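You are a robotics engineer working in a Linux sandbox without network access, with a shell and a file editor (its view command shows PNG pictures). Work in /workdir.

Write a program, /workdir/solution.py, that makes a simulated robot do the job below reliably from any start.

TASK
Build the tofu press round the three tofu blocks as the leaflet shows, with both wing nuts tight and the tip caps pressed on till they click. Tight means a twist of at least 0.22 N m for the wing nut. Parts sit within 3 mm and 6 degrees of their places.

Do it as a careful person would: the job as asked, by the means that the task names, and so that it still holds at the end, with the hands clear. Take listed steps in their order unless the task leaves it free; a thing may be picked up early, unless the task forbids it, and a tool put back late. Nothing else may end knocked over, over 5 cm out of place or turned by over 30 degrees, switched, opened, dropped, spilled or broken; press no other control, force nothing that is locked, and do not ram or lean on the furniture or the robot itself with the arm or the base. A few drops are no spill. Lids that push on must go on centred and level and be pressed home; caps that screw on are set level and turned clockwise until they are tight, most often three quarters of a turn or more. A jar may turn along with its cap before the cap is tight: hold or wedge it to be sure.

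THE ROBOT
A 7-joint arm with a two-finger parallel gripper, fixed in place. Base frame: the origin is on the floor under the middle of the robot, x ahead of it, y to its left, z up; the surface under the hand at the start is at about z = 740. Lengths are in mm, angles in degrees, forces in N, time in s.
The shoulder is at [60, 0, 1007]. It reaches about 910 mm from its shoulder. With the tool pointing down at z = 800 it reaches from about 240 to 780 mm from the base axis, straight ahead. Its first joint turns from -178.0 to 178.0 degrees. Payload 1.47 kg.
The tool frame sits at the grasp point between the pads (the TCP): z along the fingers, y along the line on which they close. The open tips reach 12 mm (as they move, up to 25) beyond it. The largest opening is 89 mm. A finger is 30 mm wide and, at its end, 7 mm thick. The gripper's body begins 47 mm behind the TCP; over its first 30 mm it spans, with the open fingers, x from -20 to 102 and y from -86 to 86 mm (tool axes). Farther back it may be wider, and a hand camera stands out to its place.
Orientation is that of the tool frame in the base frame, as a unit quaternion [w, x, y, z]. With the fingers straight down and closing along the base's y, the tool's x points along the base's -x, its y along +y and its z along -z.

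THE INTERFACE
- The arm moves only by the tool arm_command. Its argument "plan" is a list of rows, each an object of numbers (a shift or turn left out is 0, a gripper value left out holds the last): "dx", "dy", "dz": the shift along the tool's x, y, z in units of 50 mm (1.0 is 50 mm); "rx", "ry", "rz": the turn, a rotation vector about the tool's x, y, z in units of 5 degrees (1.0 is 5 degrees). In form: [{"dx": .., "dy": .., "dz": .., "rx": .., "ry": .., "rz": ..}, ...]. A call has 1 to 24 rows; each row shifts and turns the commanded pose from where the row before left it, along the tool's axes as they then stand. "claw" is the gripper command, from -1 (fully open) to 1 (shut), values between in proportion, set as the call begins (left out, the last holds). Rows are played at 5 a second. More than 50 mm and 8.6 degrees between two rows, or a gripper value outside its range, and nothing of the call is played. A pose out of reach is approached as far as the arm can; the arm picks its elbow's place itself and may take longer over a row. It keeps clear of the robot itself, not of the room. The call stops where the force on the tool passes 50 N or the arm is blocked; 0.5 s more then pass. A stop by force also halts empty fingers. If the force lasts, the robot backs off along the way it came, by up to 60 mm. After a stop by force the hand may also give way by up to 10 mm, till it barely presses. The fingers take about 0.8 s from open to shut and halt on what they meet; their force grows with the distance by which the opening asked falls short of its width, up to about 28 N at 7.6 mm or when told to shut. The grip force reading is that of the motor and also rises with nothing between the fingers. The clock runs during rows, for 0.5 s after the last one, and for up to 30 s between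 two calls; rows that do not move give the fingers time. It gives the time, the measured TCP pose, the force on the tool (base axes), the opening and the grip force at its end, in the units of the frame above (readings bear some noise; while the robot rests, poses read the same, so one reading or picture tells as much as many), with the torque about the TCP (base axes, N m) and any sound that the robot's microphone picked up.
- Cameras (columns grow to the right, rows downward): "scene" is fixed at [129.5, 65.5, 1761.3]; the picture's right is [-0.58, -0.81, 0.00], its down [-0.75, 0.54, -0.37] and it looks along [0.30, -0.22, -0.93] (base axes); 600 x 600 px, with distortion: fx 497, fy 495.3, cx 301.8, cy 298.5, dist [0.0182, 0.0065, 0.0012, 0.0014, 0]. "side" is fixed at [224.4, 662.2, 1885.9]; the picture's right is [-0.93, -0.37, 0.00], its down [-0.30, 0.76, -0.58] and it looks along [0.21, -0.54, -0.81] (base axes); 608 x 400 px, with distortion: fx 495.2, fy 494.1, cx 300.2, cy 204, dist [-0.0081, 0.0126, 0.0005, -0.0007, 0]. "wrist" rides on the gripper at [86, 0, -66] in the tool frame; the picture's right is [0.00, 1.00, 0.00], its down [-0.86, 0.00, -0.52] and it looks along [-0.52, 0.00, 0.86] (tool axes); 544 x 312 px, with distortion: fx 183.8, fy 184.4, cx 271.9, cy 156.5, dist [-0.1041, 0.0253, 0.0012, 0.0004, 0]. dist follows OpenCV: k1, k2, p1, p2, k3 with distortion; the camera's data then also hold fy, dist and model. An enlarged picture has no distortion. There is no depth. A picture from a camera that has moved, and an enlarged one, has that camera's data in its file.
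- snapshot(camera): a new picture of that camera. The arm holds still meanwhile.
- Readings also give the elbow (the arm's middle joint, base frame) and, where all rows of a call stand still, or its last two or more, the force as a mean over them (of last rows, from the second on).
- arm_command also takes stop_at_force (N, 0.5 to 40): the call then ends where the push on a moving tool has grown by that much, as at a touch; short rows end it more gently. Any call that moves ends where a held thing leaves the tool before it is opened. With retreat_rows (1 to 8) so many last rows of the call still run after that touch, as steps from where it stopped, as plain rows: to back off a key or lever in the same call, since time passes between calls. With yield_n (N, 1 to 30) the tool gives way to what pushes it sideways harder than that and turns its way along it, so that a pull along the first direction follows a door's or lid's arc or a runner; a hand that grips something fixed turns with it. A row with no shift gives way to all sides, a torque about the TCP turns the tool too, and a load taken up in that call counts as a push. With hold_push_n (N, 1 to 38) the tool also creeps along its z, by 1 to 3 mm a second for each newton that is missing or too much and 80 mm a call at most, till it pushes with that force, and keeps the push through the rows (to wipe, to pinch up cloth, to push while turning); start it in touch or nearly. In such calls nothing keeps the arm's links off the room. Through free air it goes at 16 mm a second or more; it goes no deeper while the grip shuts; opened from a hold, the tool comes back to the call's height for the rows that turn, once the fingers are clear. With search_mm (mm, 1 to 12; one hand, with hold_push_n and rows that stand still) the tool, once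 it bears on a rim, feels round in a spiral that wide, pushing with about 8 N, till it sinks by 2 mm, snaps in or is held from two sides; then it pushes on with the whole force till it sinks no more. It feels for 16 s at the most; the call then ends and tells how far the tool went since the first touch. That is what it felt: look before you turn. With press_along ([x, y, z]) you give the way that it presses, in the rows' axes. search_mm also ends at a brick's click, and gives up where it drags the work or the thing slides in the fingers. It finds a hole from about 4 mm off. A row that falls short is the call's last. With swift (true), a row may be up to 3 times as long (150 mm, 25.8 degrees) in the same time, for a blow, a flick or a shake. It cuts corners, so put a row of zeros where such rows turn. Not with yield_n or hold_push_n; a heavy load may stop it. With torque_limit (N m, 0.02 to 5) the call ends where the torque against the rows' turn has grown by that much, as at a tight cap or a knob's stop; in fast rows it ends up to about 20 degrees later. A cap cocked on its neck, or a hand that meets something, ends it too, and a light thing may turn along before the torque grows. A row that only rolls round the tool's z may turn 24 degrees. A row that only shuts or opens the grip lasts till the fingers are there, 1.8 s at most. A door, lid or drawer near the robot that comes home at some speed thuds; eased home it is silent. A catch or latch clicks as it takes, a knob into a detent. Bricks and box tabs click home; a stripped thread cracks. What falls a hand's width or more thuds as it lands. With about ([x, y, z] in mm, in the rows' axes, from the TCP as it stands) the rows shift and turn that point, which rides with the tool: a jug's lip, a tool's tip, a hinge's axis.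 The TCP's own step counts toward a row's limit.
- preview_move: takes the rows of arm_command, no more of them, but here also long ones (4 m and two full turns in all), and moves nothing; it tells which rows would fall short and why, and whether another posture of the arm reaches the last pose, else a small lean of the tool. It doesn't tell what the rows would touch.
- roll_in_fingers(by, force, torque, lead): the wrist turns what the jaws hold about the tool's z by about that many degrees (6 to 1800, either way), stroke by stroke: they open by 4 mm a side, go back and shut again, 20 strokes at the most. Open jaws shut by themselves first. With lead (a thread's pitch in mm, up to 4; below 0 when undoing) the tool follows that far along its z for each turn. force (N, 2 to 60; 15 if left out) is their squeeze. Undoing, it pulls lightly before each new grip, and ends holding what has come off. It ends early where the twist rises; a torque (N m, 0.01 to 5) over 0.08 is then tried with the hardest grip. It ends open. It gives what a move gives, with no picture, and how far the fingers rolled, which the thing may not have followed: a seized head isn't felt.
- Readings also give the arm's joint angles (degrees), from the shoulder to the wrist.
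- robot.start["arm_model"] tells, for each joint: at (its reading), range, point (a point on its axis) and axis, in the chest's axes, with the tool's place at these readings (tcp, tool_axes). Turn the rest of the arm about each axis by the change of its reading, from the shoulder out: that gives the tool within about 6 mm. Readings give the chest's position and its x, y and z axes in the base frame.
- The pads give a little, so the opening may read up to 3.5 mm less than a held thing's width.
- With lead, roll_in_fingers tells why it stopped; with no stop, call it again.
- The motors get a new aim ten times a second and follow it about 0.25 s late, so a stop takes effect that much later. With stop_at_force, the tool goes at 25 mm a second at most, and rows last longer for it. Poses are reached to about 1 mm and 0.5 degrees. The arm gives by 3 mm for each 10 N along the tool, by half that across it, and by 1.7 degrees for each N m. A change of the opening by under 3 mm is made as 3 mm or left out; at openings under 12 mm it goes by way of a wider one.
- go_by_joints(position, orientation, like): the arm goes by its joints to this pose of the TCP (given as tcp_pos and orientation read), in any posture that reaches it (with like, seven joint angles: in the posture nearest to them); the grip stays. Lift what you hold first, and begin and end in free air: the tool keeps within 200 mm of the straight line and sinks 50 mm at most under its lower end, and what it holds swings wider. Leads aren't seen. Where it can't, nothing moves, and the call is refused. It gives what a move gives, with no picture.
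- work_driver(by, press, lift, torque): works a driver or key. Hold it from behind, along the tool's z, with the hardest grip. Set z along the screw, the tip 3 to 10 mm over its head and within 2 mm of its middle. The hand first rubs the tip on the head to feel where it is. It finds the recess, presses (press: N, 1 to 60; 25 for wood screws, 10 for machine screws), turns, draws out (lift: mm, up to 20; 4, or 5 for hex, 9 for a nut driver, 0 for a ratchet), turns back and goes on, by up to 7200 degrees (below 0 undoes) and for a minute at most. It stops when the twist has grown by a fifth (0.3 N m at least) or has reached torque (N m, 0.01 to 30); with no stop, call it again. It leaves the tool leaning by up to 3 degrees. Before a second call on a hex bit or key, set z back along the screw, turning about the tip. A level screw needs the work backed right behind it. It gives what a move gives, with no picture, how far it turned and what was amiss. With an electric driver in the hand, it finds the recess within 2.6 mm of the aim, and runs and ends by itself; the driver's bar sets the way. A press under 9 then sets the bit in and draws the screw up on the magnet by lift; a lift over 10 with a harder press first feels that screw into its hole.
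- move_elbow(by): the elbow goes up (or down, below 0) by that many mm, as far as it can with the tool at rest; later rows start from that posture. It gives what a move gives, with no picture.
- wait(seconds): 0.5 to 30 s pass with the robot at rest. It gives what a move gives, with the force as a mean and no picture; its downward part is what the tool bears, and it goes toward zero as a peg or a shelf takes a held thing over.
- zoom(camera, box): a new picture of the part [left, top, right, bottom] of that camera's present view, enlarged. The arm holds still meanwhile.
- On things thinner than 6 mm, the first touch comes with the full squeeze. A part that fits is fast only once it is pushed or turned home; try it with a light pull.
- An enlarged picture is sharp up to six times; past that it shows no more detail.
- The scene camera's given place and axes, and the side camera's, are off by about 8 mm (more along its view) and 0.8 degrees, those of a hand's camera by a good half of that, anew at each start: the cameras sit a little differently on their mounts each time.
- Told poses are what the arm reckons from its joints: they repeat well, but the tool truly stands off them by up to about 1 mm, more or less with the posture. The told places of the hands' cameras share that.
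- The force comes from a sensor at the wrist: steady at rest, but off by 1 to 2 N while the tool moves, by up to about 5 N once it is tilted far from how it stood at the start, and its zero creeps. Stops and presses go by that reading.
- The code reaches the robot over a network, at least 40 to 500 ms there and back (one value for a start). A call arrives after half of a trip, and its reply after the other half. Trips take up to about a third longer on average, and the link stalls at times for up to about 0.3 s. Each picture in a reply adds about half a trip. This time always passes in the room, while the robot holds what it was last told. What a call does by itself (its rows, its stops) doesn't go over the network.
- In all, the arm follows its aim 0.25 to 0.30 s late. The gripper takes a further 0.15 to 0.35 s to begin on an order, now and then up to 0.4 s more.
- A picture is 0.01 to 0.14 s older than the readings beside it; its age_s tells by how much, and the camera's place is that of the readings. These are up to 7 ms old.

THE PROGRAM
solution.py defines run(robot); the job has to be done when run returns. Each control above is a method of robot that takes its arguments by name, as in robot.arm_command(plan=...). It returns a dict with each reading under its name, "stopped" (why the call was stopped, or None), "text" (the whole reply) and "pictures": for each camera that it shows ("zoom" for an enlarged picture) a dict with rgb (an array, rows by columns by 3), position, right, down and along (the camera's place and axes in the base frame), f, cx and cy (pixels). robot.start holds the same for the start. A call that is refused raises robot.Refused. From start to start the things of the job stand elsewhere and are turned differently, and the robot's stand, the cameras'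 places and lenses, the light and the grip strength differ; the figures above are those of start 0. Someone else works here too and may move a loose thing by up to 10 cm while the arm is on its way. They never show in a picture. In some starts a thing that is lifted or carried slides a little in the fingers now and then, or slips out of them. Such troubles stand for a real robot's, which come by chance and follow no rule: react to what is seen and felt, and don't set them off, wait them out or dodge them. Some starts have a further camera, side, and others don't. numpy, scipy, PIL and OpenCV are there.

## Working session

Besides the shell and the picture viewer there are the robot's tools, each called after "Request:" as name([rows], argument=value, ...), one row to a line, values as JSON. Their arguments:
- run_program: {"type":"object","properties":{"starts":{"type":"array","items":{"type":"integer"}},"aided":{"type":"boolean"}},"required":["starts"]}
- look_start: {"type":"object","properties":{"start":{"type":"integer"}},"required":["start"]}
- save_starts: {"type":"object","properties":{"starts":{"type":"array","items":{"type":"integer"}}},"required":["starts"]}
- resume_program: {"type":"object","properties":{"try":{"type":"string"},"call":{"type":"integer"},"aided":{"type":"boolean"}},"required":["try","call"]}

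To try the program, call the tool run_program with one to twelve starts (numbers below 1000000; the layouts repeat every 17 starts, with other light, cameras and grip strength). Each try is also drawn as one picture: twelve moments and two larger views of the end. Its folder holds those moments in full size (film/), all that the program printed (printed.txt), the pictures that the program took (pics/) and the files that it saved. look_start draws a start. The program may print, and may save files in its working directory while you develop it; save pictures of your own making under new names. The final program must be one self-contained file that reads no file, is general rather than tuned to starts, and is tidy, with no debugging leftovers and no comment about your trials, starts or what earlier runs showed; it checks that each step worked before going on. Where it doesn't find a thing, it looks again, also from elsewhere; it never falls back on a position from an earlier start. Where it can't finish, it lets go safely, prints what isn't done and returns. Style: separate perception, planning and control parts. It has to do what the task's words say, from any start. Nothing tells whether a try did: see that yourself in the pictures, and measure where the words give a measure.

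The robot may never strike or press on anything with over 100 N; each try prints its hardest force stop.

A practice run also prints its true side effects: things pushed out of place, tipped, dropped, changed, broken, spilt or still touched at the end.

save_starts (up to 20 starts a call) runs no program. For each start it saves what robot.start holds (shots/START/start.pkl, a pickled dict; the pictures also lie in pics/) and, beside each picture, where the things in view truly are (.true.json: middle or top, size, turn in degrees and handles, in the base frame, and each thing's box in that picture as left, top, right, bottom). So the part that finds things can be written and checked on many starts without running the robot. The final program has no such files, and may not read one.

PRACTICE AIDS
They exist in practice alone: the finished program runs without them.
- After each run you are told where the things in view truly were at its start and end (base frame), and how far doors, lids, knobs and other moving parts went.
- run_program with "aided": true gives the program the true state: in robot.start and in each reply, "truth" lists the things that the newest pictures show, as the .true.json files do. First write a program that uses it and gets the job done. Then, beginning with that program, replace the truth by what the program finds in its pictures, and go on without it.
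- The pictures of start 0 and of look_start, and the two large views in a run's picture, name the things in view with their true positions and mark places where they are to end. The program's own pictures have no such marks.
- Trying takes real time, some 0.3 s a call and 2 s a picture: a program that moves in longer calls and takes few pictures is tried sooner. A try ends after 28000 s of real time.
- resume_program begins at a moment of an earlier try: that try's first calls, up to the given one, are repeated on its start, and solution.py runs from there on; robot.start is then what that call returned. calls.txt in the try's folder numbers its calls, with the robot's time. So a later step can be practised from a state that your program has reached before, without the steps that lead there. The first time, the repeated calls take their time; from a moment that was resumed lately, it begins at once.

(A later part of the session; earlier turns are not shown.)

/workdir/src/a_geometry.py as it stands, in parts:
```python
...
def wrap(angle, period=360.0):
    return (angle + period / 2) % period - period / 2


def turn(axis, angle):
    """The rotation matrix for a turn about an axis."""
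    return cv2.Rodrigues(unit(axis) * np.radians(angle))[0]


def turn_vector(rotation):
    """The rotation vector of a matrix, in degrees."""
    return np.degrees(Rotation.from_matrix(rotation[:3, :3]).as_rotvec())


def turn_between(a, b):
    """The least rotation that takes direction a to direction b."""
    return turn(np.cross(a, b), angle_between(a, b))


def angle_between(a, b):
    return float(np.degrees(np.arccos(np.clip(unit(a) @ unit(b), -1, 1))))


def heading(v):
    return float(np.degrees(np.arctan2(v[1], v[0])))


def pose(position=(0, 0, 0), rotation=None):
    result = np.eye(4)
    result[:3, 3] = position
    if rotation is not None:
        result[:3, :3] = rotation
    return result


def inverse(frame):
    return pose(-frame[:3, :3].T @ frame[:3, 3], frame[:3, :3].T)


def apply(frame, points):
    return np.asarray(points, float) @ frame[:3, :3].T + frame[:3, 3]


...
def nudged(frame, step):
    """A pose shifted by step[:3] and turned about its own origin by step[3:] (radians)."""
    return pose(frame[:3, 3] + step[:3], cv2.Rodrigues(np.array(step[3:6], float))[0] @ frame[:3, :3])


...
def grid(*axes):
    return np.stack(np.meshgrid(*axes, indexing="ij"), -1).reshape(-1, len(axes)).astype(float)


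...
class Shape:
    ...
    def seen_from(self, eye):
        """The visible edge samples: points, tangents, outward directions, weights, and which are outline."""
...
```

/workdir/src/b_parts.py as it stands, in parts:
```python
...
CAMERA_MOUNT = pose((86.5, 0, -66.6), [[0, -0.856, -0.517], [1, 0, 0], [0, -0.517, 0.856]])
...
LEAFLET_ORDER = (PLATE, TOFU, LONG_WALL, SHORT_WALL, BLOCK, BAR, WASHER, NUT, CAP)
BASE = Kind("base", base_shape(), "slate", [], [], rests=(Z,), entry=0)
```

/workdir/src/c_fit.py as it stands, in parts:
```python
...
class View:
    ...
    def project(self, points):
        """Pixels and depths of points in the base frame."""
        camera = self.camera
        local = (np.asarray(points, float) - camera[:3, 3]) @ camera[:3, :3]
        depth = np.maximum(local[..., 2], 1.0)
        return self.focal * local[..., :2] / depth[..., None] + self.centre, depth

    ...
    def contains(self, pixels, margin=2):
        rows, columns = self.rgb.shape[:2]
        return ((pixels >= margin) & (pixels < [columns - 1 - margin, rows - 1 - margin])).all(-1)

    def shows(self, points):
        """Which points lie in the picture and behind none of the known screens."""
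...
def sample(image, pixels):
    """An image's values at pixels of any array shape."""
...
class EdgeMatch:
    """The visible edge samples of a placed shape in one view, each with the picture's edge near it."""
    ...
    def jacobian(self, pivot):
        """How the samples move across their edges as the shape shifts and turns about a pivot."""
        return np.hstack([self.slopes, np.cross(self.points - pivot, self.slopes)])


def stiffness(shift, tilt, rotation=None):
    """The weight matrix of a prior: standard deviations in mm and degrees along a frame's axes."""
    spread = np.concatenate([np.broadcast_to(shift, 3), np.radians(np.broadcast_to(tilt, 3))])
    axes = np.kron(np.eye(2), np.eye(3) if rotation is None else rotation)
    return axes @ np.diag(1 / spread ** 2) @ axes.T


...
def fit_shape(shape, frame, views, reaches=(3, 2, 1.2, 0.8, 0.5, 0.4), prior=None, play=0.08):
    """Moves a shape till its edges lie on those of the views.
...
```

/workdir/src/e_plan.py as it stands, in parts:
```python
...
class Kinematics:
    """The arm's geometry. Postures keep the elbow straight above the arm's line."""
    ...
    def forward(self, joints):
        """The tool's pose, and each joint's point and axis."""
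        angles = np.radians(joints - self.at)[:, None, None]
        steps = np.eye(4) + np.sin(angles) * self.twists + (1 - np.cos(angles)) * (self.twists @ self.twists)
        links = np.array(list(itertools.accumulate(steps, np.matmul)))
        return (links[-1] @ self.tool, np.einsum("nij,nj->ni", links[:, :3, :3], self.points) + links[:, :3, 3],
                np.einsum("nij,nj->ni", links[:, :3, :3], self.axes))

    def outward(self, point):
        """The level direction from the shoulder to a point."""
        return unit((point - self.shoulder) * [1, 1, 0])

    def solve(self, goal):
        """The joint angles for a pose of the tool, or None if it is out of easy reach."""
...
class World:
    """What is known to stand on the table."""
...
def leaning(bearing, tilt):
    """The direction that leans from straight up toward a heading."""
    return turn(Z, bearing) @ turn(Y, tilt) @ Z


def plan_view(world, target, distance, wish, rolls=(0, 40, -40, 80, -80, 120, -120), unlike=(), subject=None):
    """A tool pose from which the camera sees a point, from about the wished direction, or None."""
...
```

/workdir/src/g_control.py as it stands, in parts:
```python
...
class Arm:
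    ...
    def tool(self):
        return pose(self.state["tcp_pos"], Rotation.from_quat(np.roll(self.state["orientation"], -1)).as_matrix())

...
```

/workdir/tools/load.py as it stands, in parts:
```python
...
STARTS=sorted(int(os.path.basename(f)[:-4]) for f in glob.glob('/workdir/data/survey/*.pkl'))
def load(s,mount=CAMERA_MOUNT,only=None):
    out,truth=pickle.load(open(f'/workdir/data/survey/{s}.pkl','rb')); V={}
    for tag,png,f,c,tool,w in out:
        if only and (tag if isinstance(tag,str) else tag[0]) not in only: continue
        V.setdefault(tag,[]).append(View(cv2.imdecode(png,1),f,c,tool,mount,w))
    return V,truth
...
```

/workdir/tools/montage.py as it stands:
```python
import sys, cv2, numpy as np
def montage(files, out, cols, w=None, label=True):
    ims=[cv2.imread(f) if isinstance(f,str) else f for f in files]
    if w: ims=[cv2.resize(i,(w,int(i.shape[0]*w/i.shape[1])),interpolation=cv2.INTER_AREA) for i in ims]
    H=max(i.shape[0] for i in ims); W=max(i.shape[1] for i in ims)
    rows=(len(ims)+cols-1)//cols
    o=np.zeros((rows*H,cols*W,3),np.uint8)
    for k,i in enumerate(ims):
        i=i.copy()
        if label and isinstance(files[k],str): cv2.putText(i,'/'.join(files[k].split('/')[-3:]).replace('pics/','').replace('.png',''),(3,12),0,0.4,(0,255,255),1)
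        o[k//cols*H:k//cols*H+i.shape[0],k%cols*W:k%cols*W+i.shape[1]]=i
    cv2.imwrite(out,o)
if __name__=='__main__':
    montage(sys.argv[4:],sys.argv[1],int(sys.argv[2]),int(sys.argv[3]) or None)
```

View /tmp/m.png

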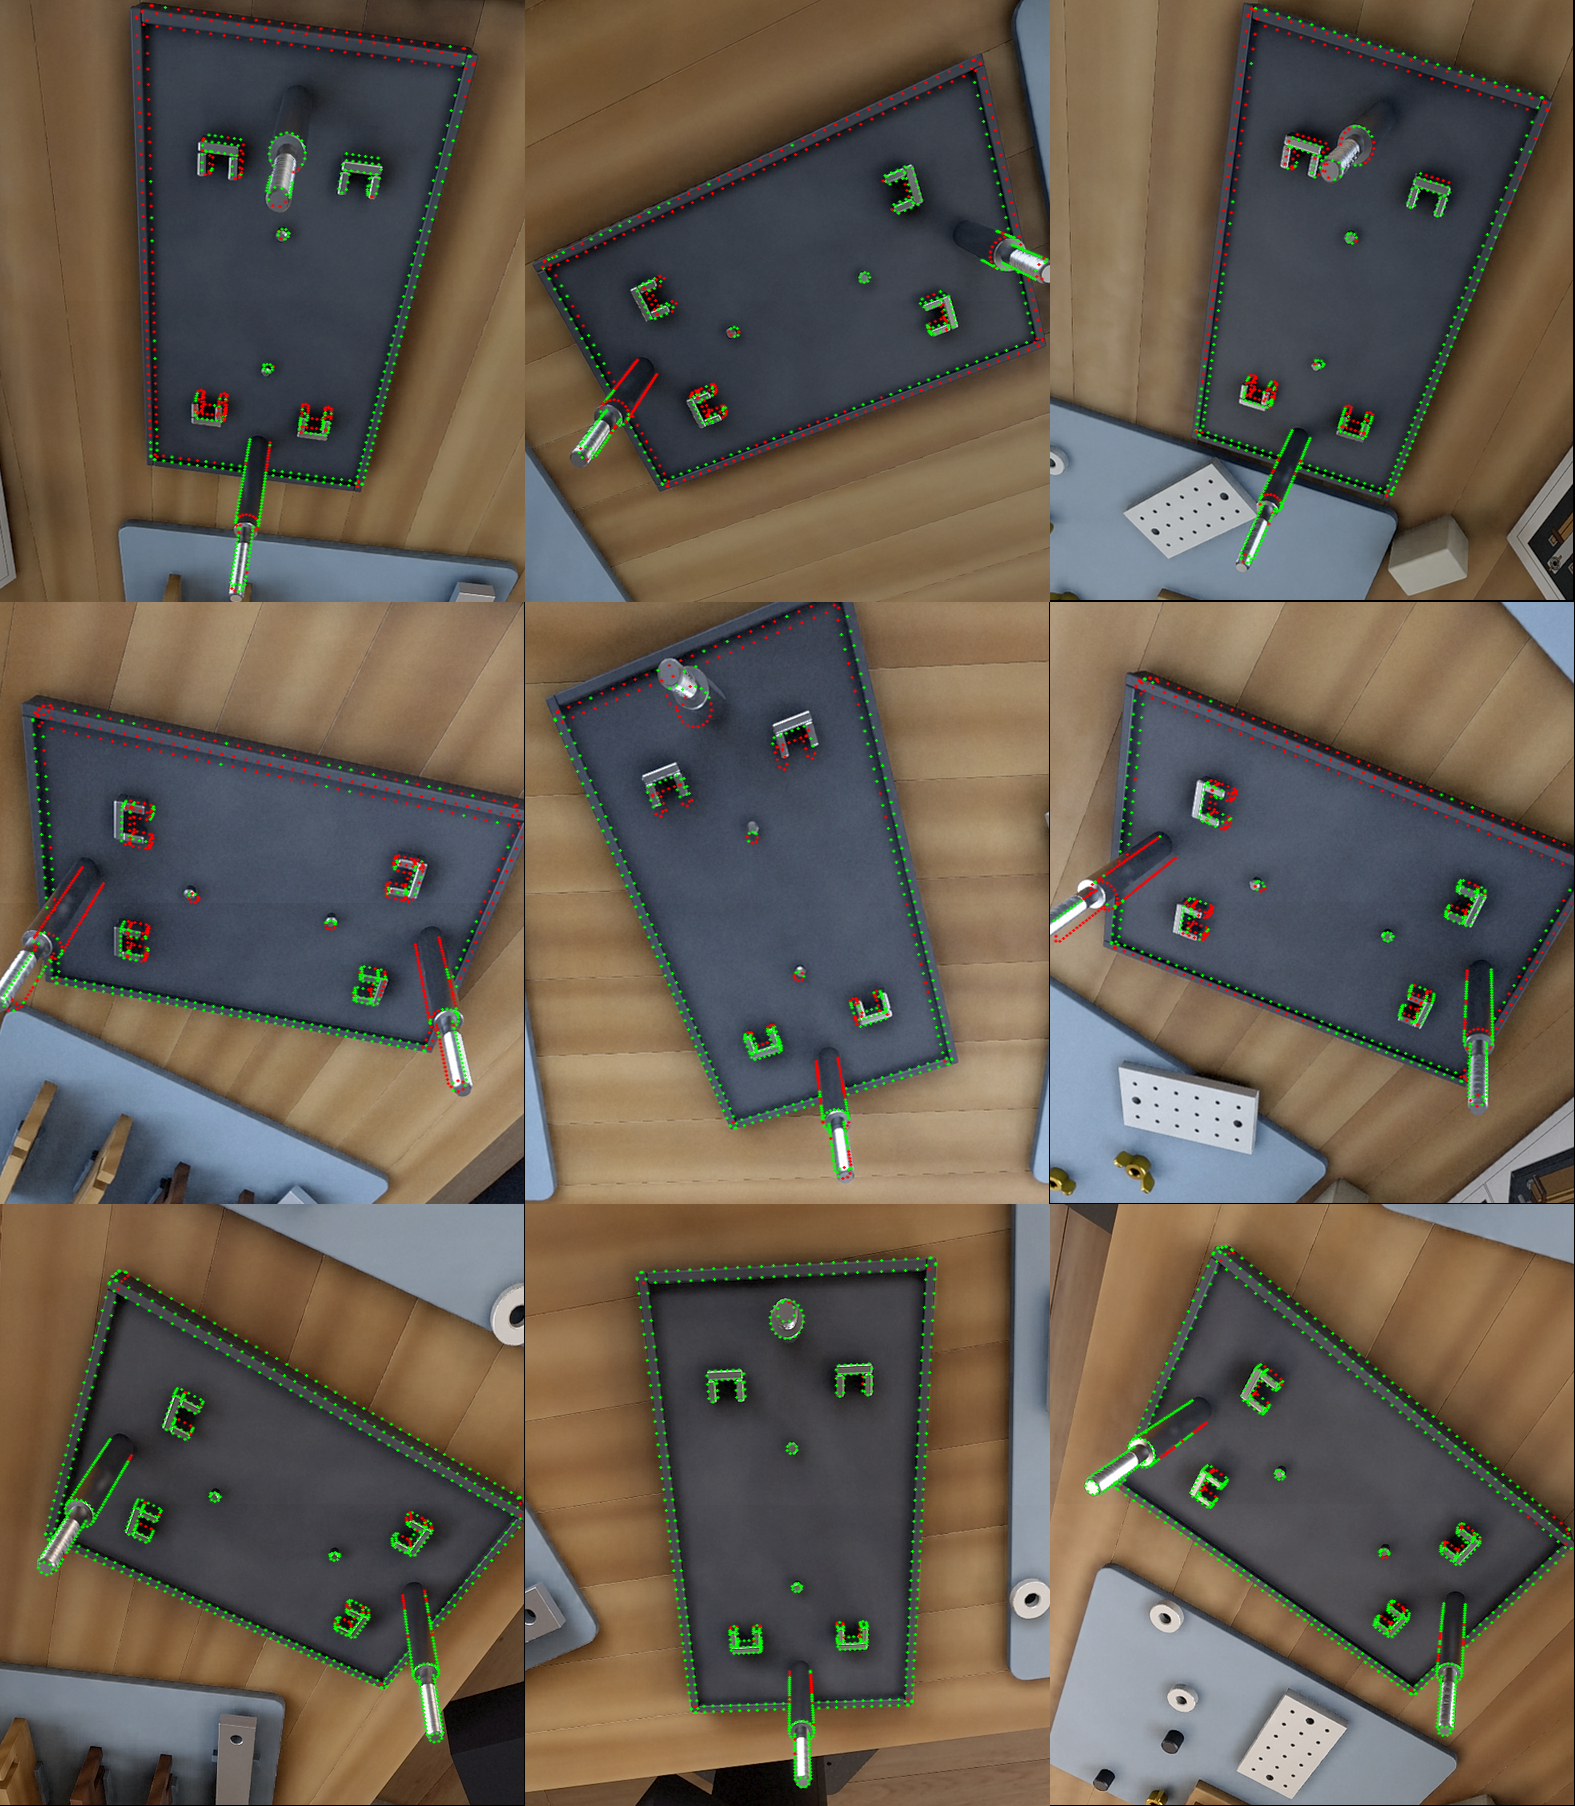

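```bash
cd /workdir && cat > src/d_detect.py <<'E'
from c_fit import *  # BUILD-DROP

# ======================================================================================
# Perception: finding things
# ======================================================================================


def edge_maps(view, pixels):
    """How clear an edge is in each of 8 directions, shrunk so that so many pixels become two."""
    shrink = 2.0 ** (-max(0, round(2 * np.log2(pixels / 2))) / 2)
    if shrink not in view.cache:
        tone = view.tone
        if shrink < 1:
            tone = cv2.resize(cv2.GaussianBlur(tone, (0, 0), 0.6 / shrink), None, fx=shrink, fy=shrink)
        across, down = (cv2.Sobel(tone, -1, *order) / 8 for order in ((1, 0), (0, 1)))
        xx, xy, yy = (np.einsum("ijk,ijk->ij", a, b) / 3 for a, b in ((across, across), (across, down), (down, down)))
        angles = (np.pi * np.arange(8) / 8).astype(np.float32)
        slopes = [np.sqrt(np.abs(c * c * xx + 2 * c * s * xy + s * s * yy)) for c, s in zip(np.cos(angles), np.sin(angles))]
        clear = (np.maximum(slopes[i] - slopes[i - 4] - 0.8, 0) for i in range(8))
        view.cache[shrink] = np.array([np.uint8(255 * c / (c + EdgeMatch.HALF_CONTRAST)) for c in clear])
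    return view.cache[shrink], shrink


def edge_scores(shape, views, positions, rotation, step):
    """How well the edges of a shape, turned so, are borne out at each of some nearby positions."""
    middle = pose(positions.mean(0), rotation)
    total = np.zeros(len(positions))
    for view in views:
        camera = view.camera
        points, tangents, _, weights, _ = shape.seen_from(apply(inverse(middle), camera[:3, 3]))
        pick = np.searchsorted(np.cumsum(weights), weights.sum() * (np.arange(90) + 0.5) / 90)
        points, tangents = points[pick] @ rotation.T, tangents[pick] @ rotation.T
        pixels, depth = view.project(middle[:3, 3] + points)
        along = view.project(middle[:3, 3] + points + 0.1 * tangents)[0] - pixels
        directions = np.round(np.arctan2(-along[:, 0], along[:, 1]) * 8 / np.pi).astype(int) % 8
        maps, shrink = edge_maps(view, step * view.focal / depth.mean())
        lens = np.array([[view.focal, 0, view.centre[0] + 0.5], [0, view.focal, view.centre[1] + 0.5], [0, 0, 1 / shrink]])
        lens = lens @ camera[:3, :3].T
        u, v, w = np.float32(lens @ (positions - camera[:3, 3]).T)[:, :, None] + np.float32(lens @ points.T)[:, None]
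        rows, columns = maps.shape[1:]
        index = np.clip(v / w, 0, rows - 1).astype(int) * columns + np.clip(u / w, 0, columns - 1).astype(int)
        total += maps.ravel()[index + directions * rows * columns].mean(1)
    return total / (255 * len(views))


def calibrate(views, frame):
    """Finds the base and the camera's true mount together, from views of the base from all sides."""
    steps = grid(np.arange(-20, 21, 2), np.arange(-20, 21, 2), np.arange(-36, 37, 4))
    singles = []
    for view in views:
        positions = frame[:3, 3] + steps @ turn_between(Z, view.camera[:3, 3] - frame[:3, 3]).T
        rotations = [turn(Z, angle) @ frame[:3, :3] for angle in np.arange(-3, 3.1, 1)]
        scores = np.array([edge_scores(BASE.shape, [view], positions, rotation, 2.2) for rotation in rotations])
        i, j = np.unravel_index(scores.argmax(), scores.shape)
        start = pose(positions[j], rotations[i])
        singles.append(fit_shape(BASE.shape, start, [view], (2, 1.5, 1, 0.6), (start, stiffness(10, 2))).frame)
    mount = views[0].mount
    looks = [inverse(view.camera) @ single for view, single in zip(views, singles)]
    for reach in (None, None, None, 1.0, 0.7, 0.5, 0.4, 0.4):
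        matrix, pull = np.diag([0, 0, 0, 1e8, 1e8, 0, 0, 0, 0, 0, 0, 0]) + 1e-3 * np.eye(12), np.zeros(12)
        pull[3:5] = 1e8 * np.cross(frame[:3, 2], Z)[:2]
        for view, look in zip(views, looks):
            match = EdgeMatch(BASE.shape, frame, view, reach or 1)
            offsets, trust = match.offsets, match.trust(reach / 2) if reach else match.weight
            if reach is None:
                seen = view.project(apply(view.camera @ look @ inverse(frame), match.points))[0]
                offsets = ((seen - match.pixels) * match.normals).sum(1) * match.scale
            rows = np.hstack([match.jacobian(frame[:3, 3]),
                              -match.jacobian(view.camera[:3, 3]) @ np.kron(np.eye(2), view.tool[:3, :3])])
            matrix += (rows.T * trust) @ rows
            pull += (rows.T * trust) @ offsets
        step = np.linalg.solve(matrix, pull)
        frame, mount = nudged(frame, step), nudged(mount, step[6:])
        for view in views:
            view.mount = mount
    return fit_shape(BASE.shape, frame, views, ()), mount
E
cat > tools/ref.py <<'E'
from load import *
from d_detect import *
K={k.name:k for k in LEAFLET_ORDER}
if __name__=='__main__':
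  R={}
  for s in STARTS:
    V,truth=load(s); t=[t for t in truth if 'base' in t['name']][0]; F0=pose(np.array(t['centre'])-75*Z,turn(Z,t['yaw']))
    t0=time.time(); fit,mount=calibrate(V['base'],F0); F=fit.frame
    sh=[np.linalg.solve((m.slopes.T*m.trust(.3))@m.slopes+np.eye(3),(m.slopes.T*m.trust(.3))@m.offsets)@v.camera[:3,:3] for m,v in zip(fit.matches,V['base'])]
    print(s,F[:3,3]-F0[:3,3],round(wrap(heading(F[:3,0])-t['yaw']),2),round(angle_between(F[:3,2],Z),2),mount[:3,3]-CAMERA_MOUNT[:3,3],turn_vector(mount@inverse(CAMERA_MOUNT)),round(fit.edges,2),np.sqrt(np.mean(np.square(sh),0)),round(time.time()-t0,1))
    for vs in V.values():
        for v in vs: v.mount=mount
    parts=[]
    for t in truth:
        if t['name'] not in K: continue
        k=K[t['name']]; c=np.array(t['centre']); tilt=t.get('tilt',0)
        vs=[v for v in V['walls']+V['near']+V['far'] if v.contains(v.project(c)[0],30)][:4]
        Rs=[turn(turn(Z,a)@X,tilt)@turn(Z,t['yaw']) for a in (range(0,360,30) if tilt>3 else [0])]
        if tilt>60: Rs=[turn(Z,t['yaw']+y)@r for y in (0,90,180,270) for r in (turn(X,90),turn(Y,90))]
        f=max((fit_shape(k.shape,pose(c+F[:3,3]-F0[:3,3],r),vs,(2,1,.6),(pose(c+F[:3,3]-F0[:3,3],r),stiffness(1,10))) for r in Rs),key=lambda f:f.edges)
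        parts.append((k.name,f.frame,f.edges,tuple(c)))
    print('   ',' '.join(f'{n[:2]}{e*100:.0f}' for n,_,e,_ in parts),np.mean([f[:3,3]-c for _,f,_,c in parts],0))
    R[s]=dict(base=F,mount=mount,parts=parts)
  pickle.dump(R,open('/workdir/data/ref.pkl','wb'))
E
cd tools && time python3 ref.py
```

```text
17 [-0.35  0.41  0.13] -0.46 0.0 [-8.02  2.63  1.27] [-0.15  0.41  0.82] 0.58 [0.06 0.07 0.09] 0.9
    dr55 to56 to59 to70 lo64 sh64 lo58 sh62 pr39 cr58 ny49 ny65 wi64 ti68 wi66 [ 0.52  0.67 -0.28]
18 [0.11 0.1  1.18] -0.22 0.0 [ 1.48  2.35 -8.58] [-0.14 -0.    0.02] 0.63 [0.06 0.07 0.16] 0.8
    dr80 to60 to69 to57 lo64 sh59 lo55 sh60 pr60 cr73 ny73 ny71 wi70 ti68 wi70 [ 0.54 -0.53  0.82]
19 [ 0.64 -0.33  0.84] 0.41 0.01 [-1.41  0.02  5.06] [-0.14 -0.15  0.19] 0.67 [0.05 0.06 0.1 ] 0.8
    dr82 to70 to74 to68 lo71 sh67 lo67 sh69 pr63 cr77 ny75 ny74 wi70 ti76 wi68 [ 0.58 -0.36  0.51]
20 [-0.5   0.13  0.74] 0.39 0.01 [ 2.07 -4.98 -3.14] [-0.2  -0.64 -0.05] 0.62 [0.03 0.09 0.13] 0.8
    dr74 to67 to61 to68 lo65 sh62 lo60 sh64 pr60 cr73 ny70 ny76 wi72 ti69 wi71 [-0.09  0.67  0.4 ]
21 [0.46 0.07 0.86] 0.3 0.0 [-0.79 -1.56 -8.33] [ 0.52  0.04 -0.66] 0.65 [0.04 0.08 0.07] 0.8
    dr73 to67 to64 to68 lo68 sh63 lo61 sh66 pr59 cr70 ny67 ny74 wi71 ti72 wi70 [0.12 0.26 0.61]
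22 [-0.31  0.12  1.21] 0.42 0.0 [-1.83 -5.27 -6.93] [ 0.36  0.09 -0.09] 0.61 [0.05 0.05 0.07] 0.8
    dr74 to58 to62 to54 lo63 sh62 lo63 sh64 pr60 cr70 ny66 ny69 wi70 ti69 wi67 [-0.3   0.13  1.03]
23 [0.18 0.12 0.7 ] -0.18 0.0 [-4.5  -0.54  2.08] [-0.37 -0.28  0.09] 0.6 [0.04 0.02 0.09] 0.8
    dr77 to64 to71 to70 lo62 sh60 lo62 sh59 pr58 cr76 ny68 ny68 wi66 ti66 wi66 [0.23 0.2  0.27]
24 [-1.34  0.9   0.22] -0.17 0.0 [-1.64  0.73 -0.42] [-0.19  0.17 -0.27] 0.64 [0.06 0.06 0.08] 0.7
    dr81 to72 to72 to70 lo68 sh68 lo66 sh67 pr64 cr77 ny70 ny74 wi69 ti68 wi72 [-1.18  0.83  0.09]
25 [ 0.79 -1.18  1.07] 0.38 0.0 [ 1.65  6.76 -0.19] [-0.08 -0.46 -0.21] 0.62 [0.06 0.05 0.18] 0.7
    dr73 to69 to60 to63 lo67 sh67 lo66 sh66 pr61 cr54 ny67 ny71 wi71 ti71 wi69 [ 0.33 -1.11  0.86]
26 [ 0.55 -0.74  1.11] 0.87 0.01 [-2.08 -3.16  8.72] [-0.01 -0.21 -0.61] 0.63 [0.06 0.03 0.13] 0.7
    dr65 to57 to69 to64 lo60 sh59 lo57 sh59 pr56 cr79 ny71 ny75 wi72 ti63 wi64 [ 0.54 -0.43  0.9 ]
28 [ 0.98 -0.3   1.03] 0.78 0.0 [-5.84  4.41 13.7 ] [-0.07 -0.21 -0.38] 0.62 [0.05 0.07 0.09] 0.7
    dr70 to63 to67 to67 lo66 sh59 lo64 sh63 pr55 cr77 ny70 ny72 wi69 ti70 wi67 [ 0.4  -0.48  1.2 ]
29 [ 0.08 -0.31  0.76] -0.28 0.0 [-1.29  2.15 -4.62] [-0.05  0.48 -0.12] 0.6 [0.07 0.1  0.11] 0.7
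    dr73 to74 to72 to58 lo62 sh59 lo60 sh59 pr59 cr76 ny68 ny66 wi57 ti68 wi69 [0.48 0.19 0.46]
30 [-0.43  0.53  0.8 ] -0.65 0.0 [ 3.22  2.91 -6.18] [-0.4   0.15  0.79] 0.6 [0.09 0.09 0.14] 0.7
    dr69 to37 to66 to51 lo61 sh56 lo61 sh45 pr52 cr47 ny72 ny56 wi68 ti63 wi61 [0.02 0.55 0.05]
31 [-1.65  0.4   2.28] -1.41 0.0 [  6.37  -0.6  -11.41] [ 0.15 -0.17  1.19] 0.62 [0.08 0.08 0.1 ] 0.7
    dr66 to42 to55 to57 lo57 sh60 lo33 sh57 pr56 cr74 ny71 ny59 wi46 ti70 wi61 [-1.27  0.25  1.36]
32 [-0.12  0.27  0.61] -0.58 0.0 [-0.96  3.35 -0.14] [-0.09 -0.14  0.18] 0.62 [0.08 0.06 0.12] 0.7
    dr85 to74 to79 to76 lo66 sh64 lo65 sh60 pr64 cr81 ny80 ny73 wi73 ti71 wi66 [-0.01 -0.31 -0.08]
real	0m23.458s
user	0m22.970s
sys	0m0.385s
```

```bash
cd /workdir/tools && python3 - <<'E'
from load import *
from e_plan import *
import pickle
st=pickle.load(open('/workdir/shots/0/start.pkl','rb')); kin=Kinematics(st)
def design(B,specs,verbose=False):
    w=World(kin,740.); w.base=pose(B*[1,1,0]+[0,0,740]); b=heading(kin.outward(B)); Ts=[]
    for az,tilt,roll,dist in specs:
        T=plan_view(w,B,dist,leaning(b+az,tilt),rolls=(roll,roll*.7)); Ts.append(T)
        if verbose: print(T[:3,3].round(),(T[:3,:3].T@Z).round(2),kin.solve(T).round())
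    return Ts
def mc(Ts,B,n=200):
    rng=np.random.default_rng(0); marks=np.vstack([grid((-98,98),(0,),(100,150)),grid((-90,90),(-50,50),(22,))])+B*[1,1,0]+[0,0,740]; Q=[kin.solve(T) for T in Ts]; E=[]
    def obs(Ts,x): 
        o=[]
        for T in Ts:
            l=apply(inverse(T@nudged(CAMERA_MOUNT,x[4:])),(marks-B)@turn(Z,np.degrees(x[3])).T+B+x[:3]); o.append(l[:,:2]/l[:,2:]*370)
        return np.ravel(o)
    Tn=[kin.forward(q)[0] for q in Q]; o0=obs(Tn,np.zeros(10)); J=np.array([(obs(Tn,e*1e-4)-o0)/1e-4 for e in np.eye(10)]).T; P=np.linalg.pinv(J)
    for _ in range(n):
        dq=rng.normal(0,.05,7); x=P@(obs([nudged(kin.forward(q+dq)[0],np.r_[rng.normal(0,.07,3),rng.normal(0,.0003,3)]) for q in Q],np.zeros(10))-o0)
        M=nudged(CAMERA_MOUNT,x[4:])@inverse(CAMERA_MOUNT)
        E.append(np.r_[apply(M,[0,0,20]),turn_vector(M)])
    return np.sqrt(np.mean(np.square(E),0))
D={'old':[(-100,25,-130,370),(-70,28,-60,370),(180,25,0,370),(0,12,0,370),(70,28,60,370),(100,25,130,370)],
'a':[(-90,32,-150,370),(-90,32,-75,370),(-90,32,0,370),(180,30,0,370),(0,15,0,370),(90,32,0,370),(90,32,75,370),(90,32,150,370)],
'b':[(-90,32,-150,370),(180,30,-75,370),(-90,32,0,370),(180,30,0,370),(0,15,0,370),(90,32,0,370),(180,30,75,370),(90,32,150,370)],
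'c':[(-90,38,-150,340),(180,35,-80,340),(-80,38,0,340),(0,25,0,340),(180,25,0,340),(80,38,0,340),(180,35,80,340),(90,38,150,340)],
'd':[(-100,38,-160,340),(-90,45,-90,340),(180,20,-80,340),(-80,38,0,340),(0,25,0,340),(180,25,0,340),(80,38,0,340),(180,20,80,340),(90,45,90,340),(100,38,160,340)],
}
for B in (np.array([543,-77,790.]),np.array([425,-18,790.]),np.array([490,409,790.])):
    for k,d in D.items(): print(k,mc(design(B,d,k=='c' and B[0]==543),B).round(3))
E
```

```text
old [ 0.12  0.16 19.98  0.04  0.05  0.17]
a [ 0.13  0.16 20.02  0.04  0.05  0.1 ]
b [ 0.14  0.05 20.04  0.01  0.05  0.1 ]
[ 578. -211. 1013.] [-0.14  0.51 -0.85] [-32.  39.   0.  55.  23. 108. 121.]
[422.  62. 978.] [ 0.46 -0.52 -0.72] [ 32. -27.   0. 150. -52.  61. 158.]
[ 480. -221. 1001.] [ 0.04 -0.6  -0.8 ] [-44.   8.   0. 106.  34.  82. -35.]
[ 589.  -84. 1049.] [-0.18  0.   -0.98] [-9. 22.  0. 73.  0. 95.  0.]
[ 451.  -23. 1030.] [ 0.37  0.16 -0.92] [  3. -32.   0. 143. -17.  50.  18.]
[ 528.   79. 1001.] [ 0.04  0.6  -0.8 ] [ 26.   8.   0. 106. -34.  82.  35.]
[ 423. -142. 1014.] [ 0.34  0.39 -0.86] [ -34.  -29.    0.  143.   34.   55. -128.]
[ 618.   39. 1013.] [-0.14 -0.51 -0.85] [  14.   39.    0.   55.  -23.  108. -121.]
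c [ 0.21  0.04 20.03  0.01  0.06  0.12]
d [ 0.16  0.11 19.97  0.03  0.05  0.1 ]
old [ 0.14  0.18 19.98  0.06  0.05  0.18]
a [ 0.14  0.16 20.03  0.05  0.05  0.11]
b [ 0.1   0.07 20.04  0.03  0.03  0.13]
c [ 0.17  0.05 20.03  0.02  0.05  0.12]
d [ 0.14  0.11 19.97  0.04  0.04  0.09]
old [ 0.14  0.15 19.97  0.04  0.06  0.19]
a [ 0.13  0.09 20.02  0.03  0.05  0.14]
b [ 0.13  0.07 20.03  0.01  0.04  0.15]
c [ 0.15  0.05 20.03  0.01  0.04  0.15]
d [ 0.1   0.07 19.97  0.02  0.04  0.14]
```

```bash
cd /workdir/tools && cat > cal2.py <<'E'
from load import *
from d_detect import *
R=pickle.load(open('../data/ref.pkl','rb'))
for s in STARTS:
    V,truth=load(s,R[s]['mount'],['over','base','walls','near','far']); t=[t for t in truth if 'base' in t['name']][0]; F0=pose(np.array(t['centre'])-75*Z,turn(Z,t['yaw']))
    vs=V['base']+V['over']
    fit,mount=calibrate(vs,R[s]['base']); F=fit.frame
    print(s,F[:3,3]-F0[:3,3],round(wrap(heading(F[:3,0])-t['yaw']),2),mount[:3,3]-CAMERA_MOUNT[:3,3],turn_vector(mount@inverse(CAMERA_MOUNT)),round(fit.edges,2))
    if s in (17,31):
        for v in vs:
            f=fit_shape(BASE.shape,F,[v],(1,.6,.4,.4)); print('     ',(f.frame[:3,3]-F[:3,3])@v.camera[:3,:3],turn_vector(f.frame@inverse(F))@v.camera[:3,:3],round(f.edges,2))
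E
python3 cal2.py; python3 -c "
import pickle;s=pickle.load(open('/workdir/shots/0/start.pkl','rb'));p=s['pictures']['wrist'];print({k:v for k,v in p.items() if k!='rgb'})"; ls /workdir/runs/013_start31/pics | head -4; cat /workdir/runs/013_start31/pics/$(ls /workdir/runs/013_start31/pics | grep json | sed -n 20p)
```

```text
17 [-0.34  0.25  0.36] 0.39 [-6.65  0.91  1.22] [-0.24  0.23 -0.02] 0.58
      [-0.05  0.19 -0.17] [-0.1   0.03 -0.  ] 0.62
      [-0.08  0.06  0.16] [-0.15 -0.07 -0.07] 0.59
      [0.35 0.08 0.18] [-0.08  0.1   0.03] 0.61
      [-0.09  0.07 -0.12] [0.02 0.05 0.09] 0.61
      [-0.19  0.03 -0.  ] [ 0.07  0.   -0.04] 0.58
      [ 0.04 -0.04  0.11] [ 0.04  0.02 -0.01] 0.58
      [-2.26 -0.65  3.72] [ 0.01 -0.05 -0.11] 0.56
      [-0.52 -0.76  0.27] [ 0.33 -0.37  0.14] 0.59
      [ 1.01 -0.58  1.03] [0.12 0.17 0.12] 0.56
18 [0.12 0.09 1.28] -0.06 [ 2.23  2.39 -8.46] [-0.1  -0.11 -0.13] 0.62
19 [ 0.65 -0.34  0.85] 0.34 [-0.96  0.15  5.14] [-0.13 -0.22  0.25] 0.67
20 [-0.5   0.15  0.95] 0.56 [ 2.42 -6.18 -3.14] [-0.34 -0.7  -0.25] 0.61
21 [0.46 0.07 0.94] 0.47 [-0.49 -2.52 -8.23] [ 0.42 -0.01 -0.83] 0.64
22 [-0.3   0.14  1.2 ] 0.28 [-1.93 -5.23 -6.82] [0.34 0.1  0.04] 0.59
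23 [0.19 0.13 0.87] 0.01 [-4.2  -0.69  1.94] [-0.35 -0.33 -0.09] 0.6
24 [-1.34  0.91  0.39] -0.04 [-1.28  0.47 -0.52] [-0.21  0.11 -0.39] 0.63
25 [ 0.78 -1.18  1.16] 0.34 [ 1.75  7.13 -0.28] [-0.03 -0.48 -0.16] 0.62
26 [ 0.55 -0.7   1.11] 0.4 [-2.1  -2.26  8.66] [ 0.02 -0.21 -0.16] 0.62
28 [ 0.98 -0.29  1.13] 0.5 [-5.64  4.6  13.57] [-0.1  -0.24 -0.11] 0.63
29 [ 0.09 -0.29  0.91] -0.2 [-1.35  1.99 -4.75] [-0.05  0.49 -0.21] 0.6
30 [-0.45  0.48  1.04] 0.3 [ 3.88  1.49 -6.03] [-0.37  0.05 -0.15] 0.59
31 [-1.55  0.39  2.11] -0.14 [  6.59  -2.46 -10.89] [ 0.17 -0.21 -0.03] 0.62
      [0.   0.16 0.33] [-0.02  0.12  0.04] 0.66
      [-0.38 -0.1   0.18] [-0.19 -0.06 -0.08] 0.64
      [ 0.19 -0.24  0.12] [ 0.04 -0.11 -0.05] 0.63
      [ 0.12 -0.06  0.21] [-0.05 -0.1  -0.06] 0.68
      [-0.42  0.09  0.42] [ 0.03 -0.13 -0.11] 0.64
      [-0.33 -0.65 -0.29] [ 0.09 -0.05 -0.13] 0.65
      [-1.8  -1.53  2.93] [ 0.57 -0.14 -0.02] 0.63
      [ 0.34 -0.3  -0.19] [ 0.07  0.07 -0.19] 0.64
      [1.22 1.01 1.29] [-0.63  0.14  0.21] 0.65
32 [-0.1   0.26  0.78] -0.38 [-0.78  3.19 -0.27] [-0.06 -0.17 -0.01] 0.62
{'position': array([ 113.3, -299.3, 1058.2]), 'right': array([6.e-04, 1.e+00, 8.e-04]), 'down': array([ 0.855 , -0.0009,  0.5186]), 'along': array([ 5.186e-01,  3.000e-04, -8.550e-01]), 'f': 183.8, 'cx': 271.9, 'cy': 156.5, 'fy': 184.4, 'dist': array([-0.1041,  0.0253,  0.0012,  0.0004,  0.    ]), 'model': 'radial', 'age_s': 0.12}
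000_scene.json
000_scene.png
000_side.json
000_side.png
{"position": [448.7, 193.6, 1151.4], "right": [0.561, -0.8019, -0.2058], "down": [-0.7565, -0.5975, 0.266], "along": [-0.3362, 0.0064, -0.9417], "f": 611.7, "cx": 288.0, "cy": 525.9, "age_s": 0.048}
```

```bash
cd /workdir/tools && sed -i "s/calibrate(V\['base'\],F0)/calibrate(V['base']+V['over'],F0)/" ref.py && python3 ref.py | grep -v '^[0-9]' && cat > bundle.py <<'E'
from load import *
from d_detect import *
K={k.name:k for k in LEAFLET_ORDER}
R=pickle.load(open('../data/ref.pkl','rb'))
for s in STARTS[::2]+[30]:
  for extra in (0,1):
    V,truth=load(s,R[s]['mount']); mount=R[s]['mount']
    objs=[[BASE.shape,R[s]['base'],V['base']+V['over']]]
    for n,f,e,c in R[s]['parts']:
        if n in ('drain plate','nylon washer','tip cap','wing nut') and e>.6: objs.append([K[n].shape,f,[v for v in V['near']+V['far']+V['over'] if v.shows(f[None,:3,3])[0]]+V.get(('close',n,c),[])])
    allv=[v for vs in V.values() for v in vs]; tot=np.zeros(3)
    for reach in (1,.7,.5,.5,.4,.4,.4):
        N=9+6*len(objs); H=np.eye(N)*1e-2; g=np.zeros(N); sh=[]
        if not extra: H[6:9,6:9]=np.eye(3)*1e15
        for i,(shape,f,vs) in enumerate(objs):
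            H[12+6*i:15+6*i,12+6*i:15+6*i]+=np.eye(3)*10
            for v in vs:
                m=EdgeMatch(shape,f,v,reach)
                if len(m.points)<10: continue
                J=np.zeros((len(m.points),N)); J[:,9+6*i:15+6*i]=m.jacobian(f[:3,3]); J[:,:6]=-m.jacobian(v.camera[:3,3])@np.kron(np.eye(2),v.tool[:3,:3])
                J[:,6]=(m.normals*(m.pixels-v.centre)).sum(1)*m.scale; J[:,7:9]=m.normals*(m.scale*v.focal)[:,None]
                w=m.trust(reach/2); A=np.linalg.inv((m.slopes.T*w)@m.slopes+np.eye(3)/.1**2); Bm=(J.T*w)@m.slopes
                H+=(J.T*w)@J-Bm@A@Bm.T; g+=(J.T*w)@m.offsets-Bm@A@((m.slopes.T*w)@m.offsets); sh.append(np.linalg.solve((m.slopes.T*w)@m.slopes+np.eye(3)*4,(m.slopes.T*w)@m.offsets))
        x=np.linalg.solve(H,g); mount=nudged(mount,x); tot+=x[6:9]
        for v in allv: v.mount=mount; v.centre=v.centre+x[7:9]*v.focal; v.focal*=1+x[6]
        for i,o in enumerate(objs): o[1]=nudged(o[1],x[9+6*i:])
    D=mount@inverse(R[s]['mount'])
    print(s,extra,'d tip',apply(D,[0,0,20])-[0,0,20],'d rot',turn_vector(D),'f,cx,cy %',tot*100,'shift rms',np.sqrt(np.mean(np.square(sh),0)),'base z',objs[0][1][2,3].round(2),round(angle_between(objs[0][1][:3,2],Z),2))
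E
python3 bundle.py
```

```text
    dr71 to65 to75 to69 lo64 sh64 lo61 sh63 pr59 cr55 ny67 ny67 wi65 ti70 wi66 [0.04 0.59 0.14]
    dr80 to63 to70 to62 lo64 sh60 lo60 sh60 pr61 cr73 ny73 ny71 wi70 ti68 wi71 [ 0.36 -0.58  0.88]
    dr82 to71 to74 to69 lo71 sh67 lo67 sh69 pr63 cr76 ny75 ny74 wi71 ti76 wi68 [ 0.54 -0.32  0.55]
    dr76 to69 to61 to68 lo64 sh62 lo58 sh64 pr59 cr72 ny70 ny76 wi72 ti69 wi71 [-0.13  0.44  0.72]
    dr74 to68 to62 to69 lo68 sh63 lo63 sh66 pr59 cr69 ny68 ny74 wi72 ti73 wi70 [0.11 0.06 0.81]
    dr75 to62 to64 to55 lo63 sh62 lo63 sh64 pr61 cr70 ny67 ny69 wi70 ti70 wi68 [-0.26  0.11  1.05]
    dr76 to65 to72 to67 lo62 sh60 lo59 sh59 pr58 cr75 ny67 ny68 wi65 ti66 wi66 [0.08 0.16 0.43]
    dr80 to67 to68 to70 lo68 sh68 lo65 sh67 pr64 cr77 ny70 ny74 wi69 ti68 wi72 [-1.24  0.68  0.27]
    dr74 to70 to60 to64 lo67 sh66 lo66 sh66 pr61 cr54 ny68 ny71 wi71 ti71 wi69 [ 0.33 -1.09  0.89]
    dr75 to73 to73 to68 lo62 sh59 lo59 sh59 pr60 cr79 ny71 ny75 wi72 ti66 wi75 [ 0.62 -0.34  0.82]
    dr77 to66 to75 to71 lo66 sh60 lo64 sh64 pr61 cr77 ny70 ny72 wi75 ti71 wi72 [ 0.51 -0.63  1.21]
    dr73 to75 to72 to58 lo62 sh59 lo60 sh59 pr59 cr76 ny68 ny66 wi58 ti68 wi70 [0.46 0.22 0.52]
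    dr77 to64 to68 to62 lo61 sh59 lo61 sh56 pr59 cr43 ny72 ny64 wi68 ti65 wi60 [0.19 0.36 0.61]
    dr78 to64 to72 to65 lo60 sh65 lo50 sh65 pr61 cr73 ny70 ny73 wi58 ti71 wi67 [-1.05  0.35  1.92]
    dr85 to78 to80 to76 lo66 sh64 lo65 sh60 pr64 cr81 ny80 ny73 wi73 ti71 wi66 [-0.05 -0.27 -0.  ]
17 0 d tip [-0.02  0.09  0.15] d rot [0.01 0.02 0.09] f,cx,cy % [-0. -0. -0.] shift rms [0.12 0.12 0.13] base z 740.22 0.05
17 1 d tip [-0.07  0.01  0.81] d rot [0.04 0.12 0.1 ] f,cx,cy % [-0.11 -0.07 -0.21] shift rms [0.12 0.12 0.13] base z 740.3 0.04
19 0 d tip [ 0.08 -0.02  0.52] d rot [-0.02 -0.03  0.04] f,cx,cy % [ 0. -0. -0.] shift rms [0.12 0.1  0.13] base z 740.54 0.08
19 1 d tip [ 0.04 -0.2   1.49] d rot [0.03 0.1  0.06] f,cx,cy % [-0.18 -0.12 -0.3 ] shift rms [0.11 0.09 0.1 ] base z 740.65 0.09
21 0 d tip [-0.08  0.39  0.11] d rot [0.06 0.   0.04] f,cx,cy % [ 0. -0. -0.] shift rms [0.11 0.12 0.13] base z 740.91 0.07
21 1 d tip [0.11 0.27 0.51] d rot [0.09 0.15 0.03] f,cx,cy % [ 0.03 -0.06 -0.29] shift rms [0.12 0.11 0.13] base z 741.06 0.08
23 0 d tip [-0.18 -0.06  0.17] d rot [-0.02  0.04  0.08] f,cx,cy % [-0. -0. -0.] shift rms [0.09 0.1  0.14] base z 740.74 0.06
23 1 d tip [-0.18 -0.04  1.19] d rot [-0.02  0.16  0.07] f,cx,cy % [-0.14  0.01 -0.29] shift rms [0.09 0.1  0.13] base z 740.78 0.05
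25 0 d tip [-0.07 -0.13  0.07] d rot [-0.02  0.02  0.07] f,cx,cy % [-0. -0. -0.] shift rms [0.14 0.1  0.16] base z 741.11 0.14
25 1 d tip [-0.31 -0.15  1.54] d rot [-0.01  0.12  0.07] f,cx,cy % [-0.29 -0.01 -0.27] shift rms [0.13 0.1  0.15] base z 741.09 0.14
28 0 d tip [-0.31  0.03 -0.36] d rot [-0.01  0.05  0.1 ] f,cx,cy % [-0.  0. -0.] shift rms [0.14 0.12 0.17] base z 741.45 0.14
28 1 d tip [-0.61  0.14  1.  ] d rot [-0.02  0.13  0.09] f,cx,cy % [-0.31  0.05 -0.22] shift rms [0.14 0.13 0.14] base z 741.43 0.15
30 0 d tip [-0.31 -0.39  0.01] d rot [-0.07  0.07  0.03] f,cx,cy % [ 0. -0. -0.] shift rms [0.17 0.15 0.15] base z 740.92 0.11
30 1 d tip [ 0.05 -0.58 -0.05] d rot [-0.06  0.23  0.03] f,cx,cy % [ 0.17 -0.07 -0.28] shift rms [0.17 0.14 0.13] base z 741.1 0.1
32 0 d tip [-0.12  0.05  0.74] d rot [0.   0.03 0.04] f,cx,cy % [ 0. -0. -0.] shift rms [0.15 0.12 0.13] base z 740.16 0.06
32 1 d tip [-0.01  0.02  1.03] d rot [-0.    0.09  0.03] f,cx,cy % [-0.01 -0.01 -0.15] shift rms [0.15 0.12 0.13] base z 740.21 0.06
30 0 d tip [-0.31 -0.39  0.01] d rot [-0.07  0.07  0.03] f,cx,cy % [ 0. -0. -0.] shift rms [0.17 0.15 0.15] base z 740.92 0.11
30 1 d tip [ 0.05 -0.58 -0.05] d rot [-0.06  0.23  0.03] f,cx,cy % [ 0.17 -0.07 -0.28] shift rms [0.17 0.14 0.13] base z 741.1 0.1
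```

```bash
cd /workdir/tools && cat > colours.py <<'E'
from load import *
from d_detect import *
K={k.name:k for k in LEAFLET_ORDER}
R=pickle.load(open('../data/ref.pkl','rb')); S={}
def feat(c):
    c=np.log(np.asarray(c,float)+6); return np.stack([c[...,0]-c[...,1],c[...,1]-c[...,2],c[...,1]],-1)
for s in STARTS:
    V,truth=load(s,R[s]['mount']); 
    ms=[]
    for v in V['over']:
        P=grid(np.arange(-400,400,8),np.arange(-400,400,8),[10])+R[s]['base'][:3,3]; P=P[v.shows(P)]; f=feat(sample(v.rgb,v.project(P)[0]))
        ms.append(f[(f[:,0]+f[:,1]<-.1)&(f[:,2]>np.median(f[:,2]))])
    mat=np.median(np.vstack(ms),0); print(s,mat,[len(m) for m in ms],np.array([np.median(m,0) for m in ms]).std(0))
    for n,fr,e,c in R[s]['parts']+[('base',R[s]['base'],1,0)]:
        sh=K[n].shape if n in K else BASE.shape
        for tag,vs in (('far',V['near']+V['far']+V['over']+V['walls']),('close',V.get(('close',n,c),[]))):
            for v in vs:
                m=EdgeMatch(sh,fr,v,.4)
                if m.share<.9: continue
                o=m.outline; px=m.pixels[o]-m.normals[o]*((2.0 if n in K else 20)/m.scale[o])[:,None]
                f=feat(sample(cv2.GaussianBlur(v.rgb,(0,0),1),px))-mat; S.setdefault((n,tag),[]).append(np.median(f,0))
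    for v in V['near']+V['far']:
        f=feat(v.rgb[::9,::9].reshape(-1,3))-mat
        S.setdefault(('table','far'),[]).extend(f[f[:,0]>.3][::50]); S.setdefault(('mat','far'),[]).extend(f[(f[:,0]+f[:,1]<.12)&(f[:,2]>-.5)][::50])
for k,v in sorted(S.items()):
    p=np.percentile(v,[2,16,50,84,98],axis=0); print(f'{k[0][:12]:12} {k[1]:5}',p[:,0],p[:,1],p[:,2])
E
python3 colours.py
```

```text
17 [-0.12 -0.16  4.72] [1458, 839, 1632] [0.01 0.01 0.02]
18 [-0.13 -0.15  4.8 ] [1332, 1225, 1370] [0.   0.   0.03]
19 [-0.19 -0.19  4.88] [1579, 693, 1561] [0.01 0.   0.07]
20 [-0.14 -0.14  4.68] [1333, 1253, 1379] [0.   0.   0.05]
21 [-0.18 -0.23  4.75] [1711, 1291, 1689] [0.   0.   0.05]
22 [-0.19 -0.19  4.84] [1351, 653, 1252] [0.01 0.01 0.12]
23 [-0.19 -0.17  4.81] [1743, 1012, 1709] [0.   0.   0.04]
24 [-0.14 -0.12  4.92] [1412, 1214, 1450] [0.   0.   0.02]
25 [-0.17 -0.23  4.91] [1736, 1193, 1785] [0.01 0.01 0.06]
26 [-0.18 -0.16  4.69] [1282, 1124, 1350] [0.01 0.   0.02]
28 [-0.2  -0.2   4.94] [1726, 1231, 1844] [0.   0.   0.02]
29 [-0.15 -0.16  4.81] [1482, 935, 1591] [0.   0.   0.03]
30 [-0.16 -0.15  4.83] [1716, 1345, 1772] [0.   0.   0.02]
31 [-0.08 -0.09  4.68] [1319, 894, 1318] [0.   0.   0.11]
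32 [-0.12 -0.09  4.69] [1322, 586, 1339] [0.01 0.01 0.02]
base         far   [0.03 0.05 0.07 0.11 0.12] [-0.06 -0.04 -0.01  0.03  0.09] [-1.26 -1.05 -0.92 -0.79 -0.66]
cross bar    close [0.08 0.1  0.12 0.16 0.17] [0.03 0.06 0.09 0.12 0.13] [-0.39 -0.18 -0.04  0.17  0.34]
cross bar    far   [0.07 0.12 0.14 0.16 0.19] [0.04 0.07 0.09 0.14 0.18] [-0.49 -0.34 -0.07  0.19  0.3 ]
drain plate  close [0.12 0.13 0.14 0.15 0.16] [0.12 0.13 0.14 0.14 0.16] [0.25 0.33 0.4  0.48 0.55]
drain plate  far   [0.11 0.13 0.14 0.15 0.16] [0.1  0.12 0.13 0.14 0.16] [-0.02  0.15  0.35  0.43  0.5 ]
long wall    close [0.35 0.37 0.42 0.46 0.53] [0.44 0.48 0.56 0.61 0.66] [-0.86 -0.71 -0.44 -0.1   0.11]
long wall    far   [0.34 0.39 0.43 0.48 0.54] [0.33 0.43 0.52 0.6  0.68] [-1.03 -0.82 -0.62 -0.34 -0.11]
mat          far   [-0.05 -0.02  0.    0.02  0.05] [-0.04 -0.02  0.    0.02  0.04] [-0.4  -0.14  0.02  0.11  0.22]
nylon washer close [0.12 0.13 0.15 0.17 0.18] [0.12 0.13 0.14 0.16 0.2 ] [0.14 0.32 0.42 0.49 0.58]
nylon washer far   [0.11 0.13 0.14 0.17 0.2 ] [0.1  0.12 0.13 0.17 0.2 ] [0.03 0.23 0.36 0.44 0.54]
press block  close [0.37 0.4  0.42 0.44 0.47] [0.45 0.54 0.59 0.62 0.64] [-0.59 -0.36 -0.27 -0.14 -0.02]
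press block  far   [0.36 0.4  0.42 0.44 0.47] [0.44 0.5  0.58 0.63 0.66] [-0.78 -0.62 -0.43 -0.23 -0.06]
short wall   close [0.36 0.39 0.47 0.57 0.61] [0.12 0.18 0.27 0.47 0.57] [-1.8  -1.55 -1.16 -0.87 -0.61]
short wall   far   [0.27 0.33 0.39 0.46 0.55] [0.08 0.13 0.19 0.28 0.47] [-1.68 -1.41 -1.11 -0.84 -0.47]
table        far   [0.32 0.38 0.45 0.55 0.67] [0.3  0.41 0.55 0.69 0.88] [-1.62 -0.88 -0.48 -0.18  0.04]
tip cap      close [0.02 0.05 0.09 0.13 0.26] [-0.07 -0.03  0.01  0.07  0.16] [-2.32 -1.58 -1.41 -1.26 -0.91]
tip cap      far   [-0.06 -0.02  0.04  0.2   0.32] [-0.11 -0.06 -0.01  0.15  0.28] [-1.98 -1.51 -1.25 -0.95 -0.73]
tofu block   close [0.16 0.19 0.22 0.27 0.32] [0.24 0.26 0.31 0.38 0.44] [-0.96 -0.66 -0.27  0.08  0.32]
tofu block   far   [0.14 0.18 0.22 0.29 0.34] [0.2  0.24 0.3  0.38 0.44] [-1.04 -0.66 -0.26  0.08  0.27]
wing nut     close [0.26 0.34 0.4  0.53 0.69] [0.87 1.23 1.44 1.58 1.89] [-1.09 -0.86 -0.48  0.01  0.19]
wing nut     far   [0.24 0.3  0.38 0.49 0.73] [0.44 0.62 0.99 1.21 1.53] [-1.25 -0.78 -0.51 -0.29  0.13]
```

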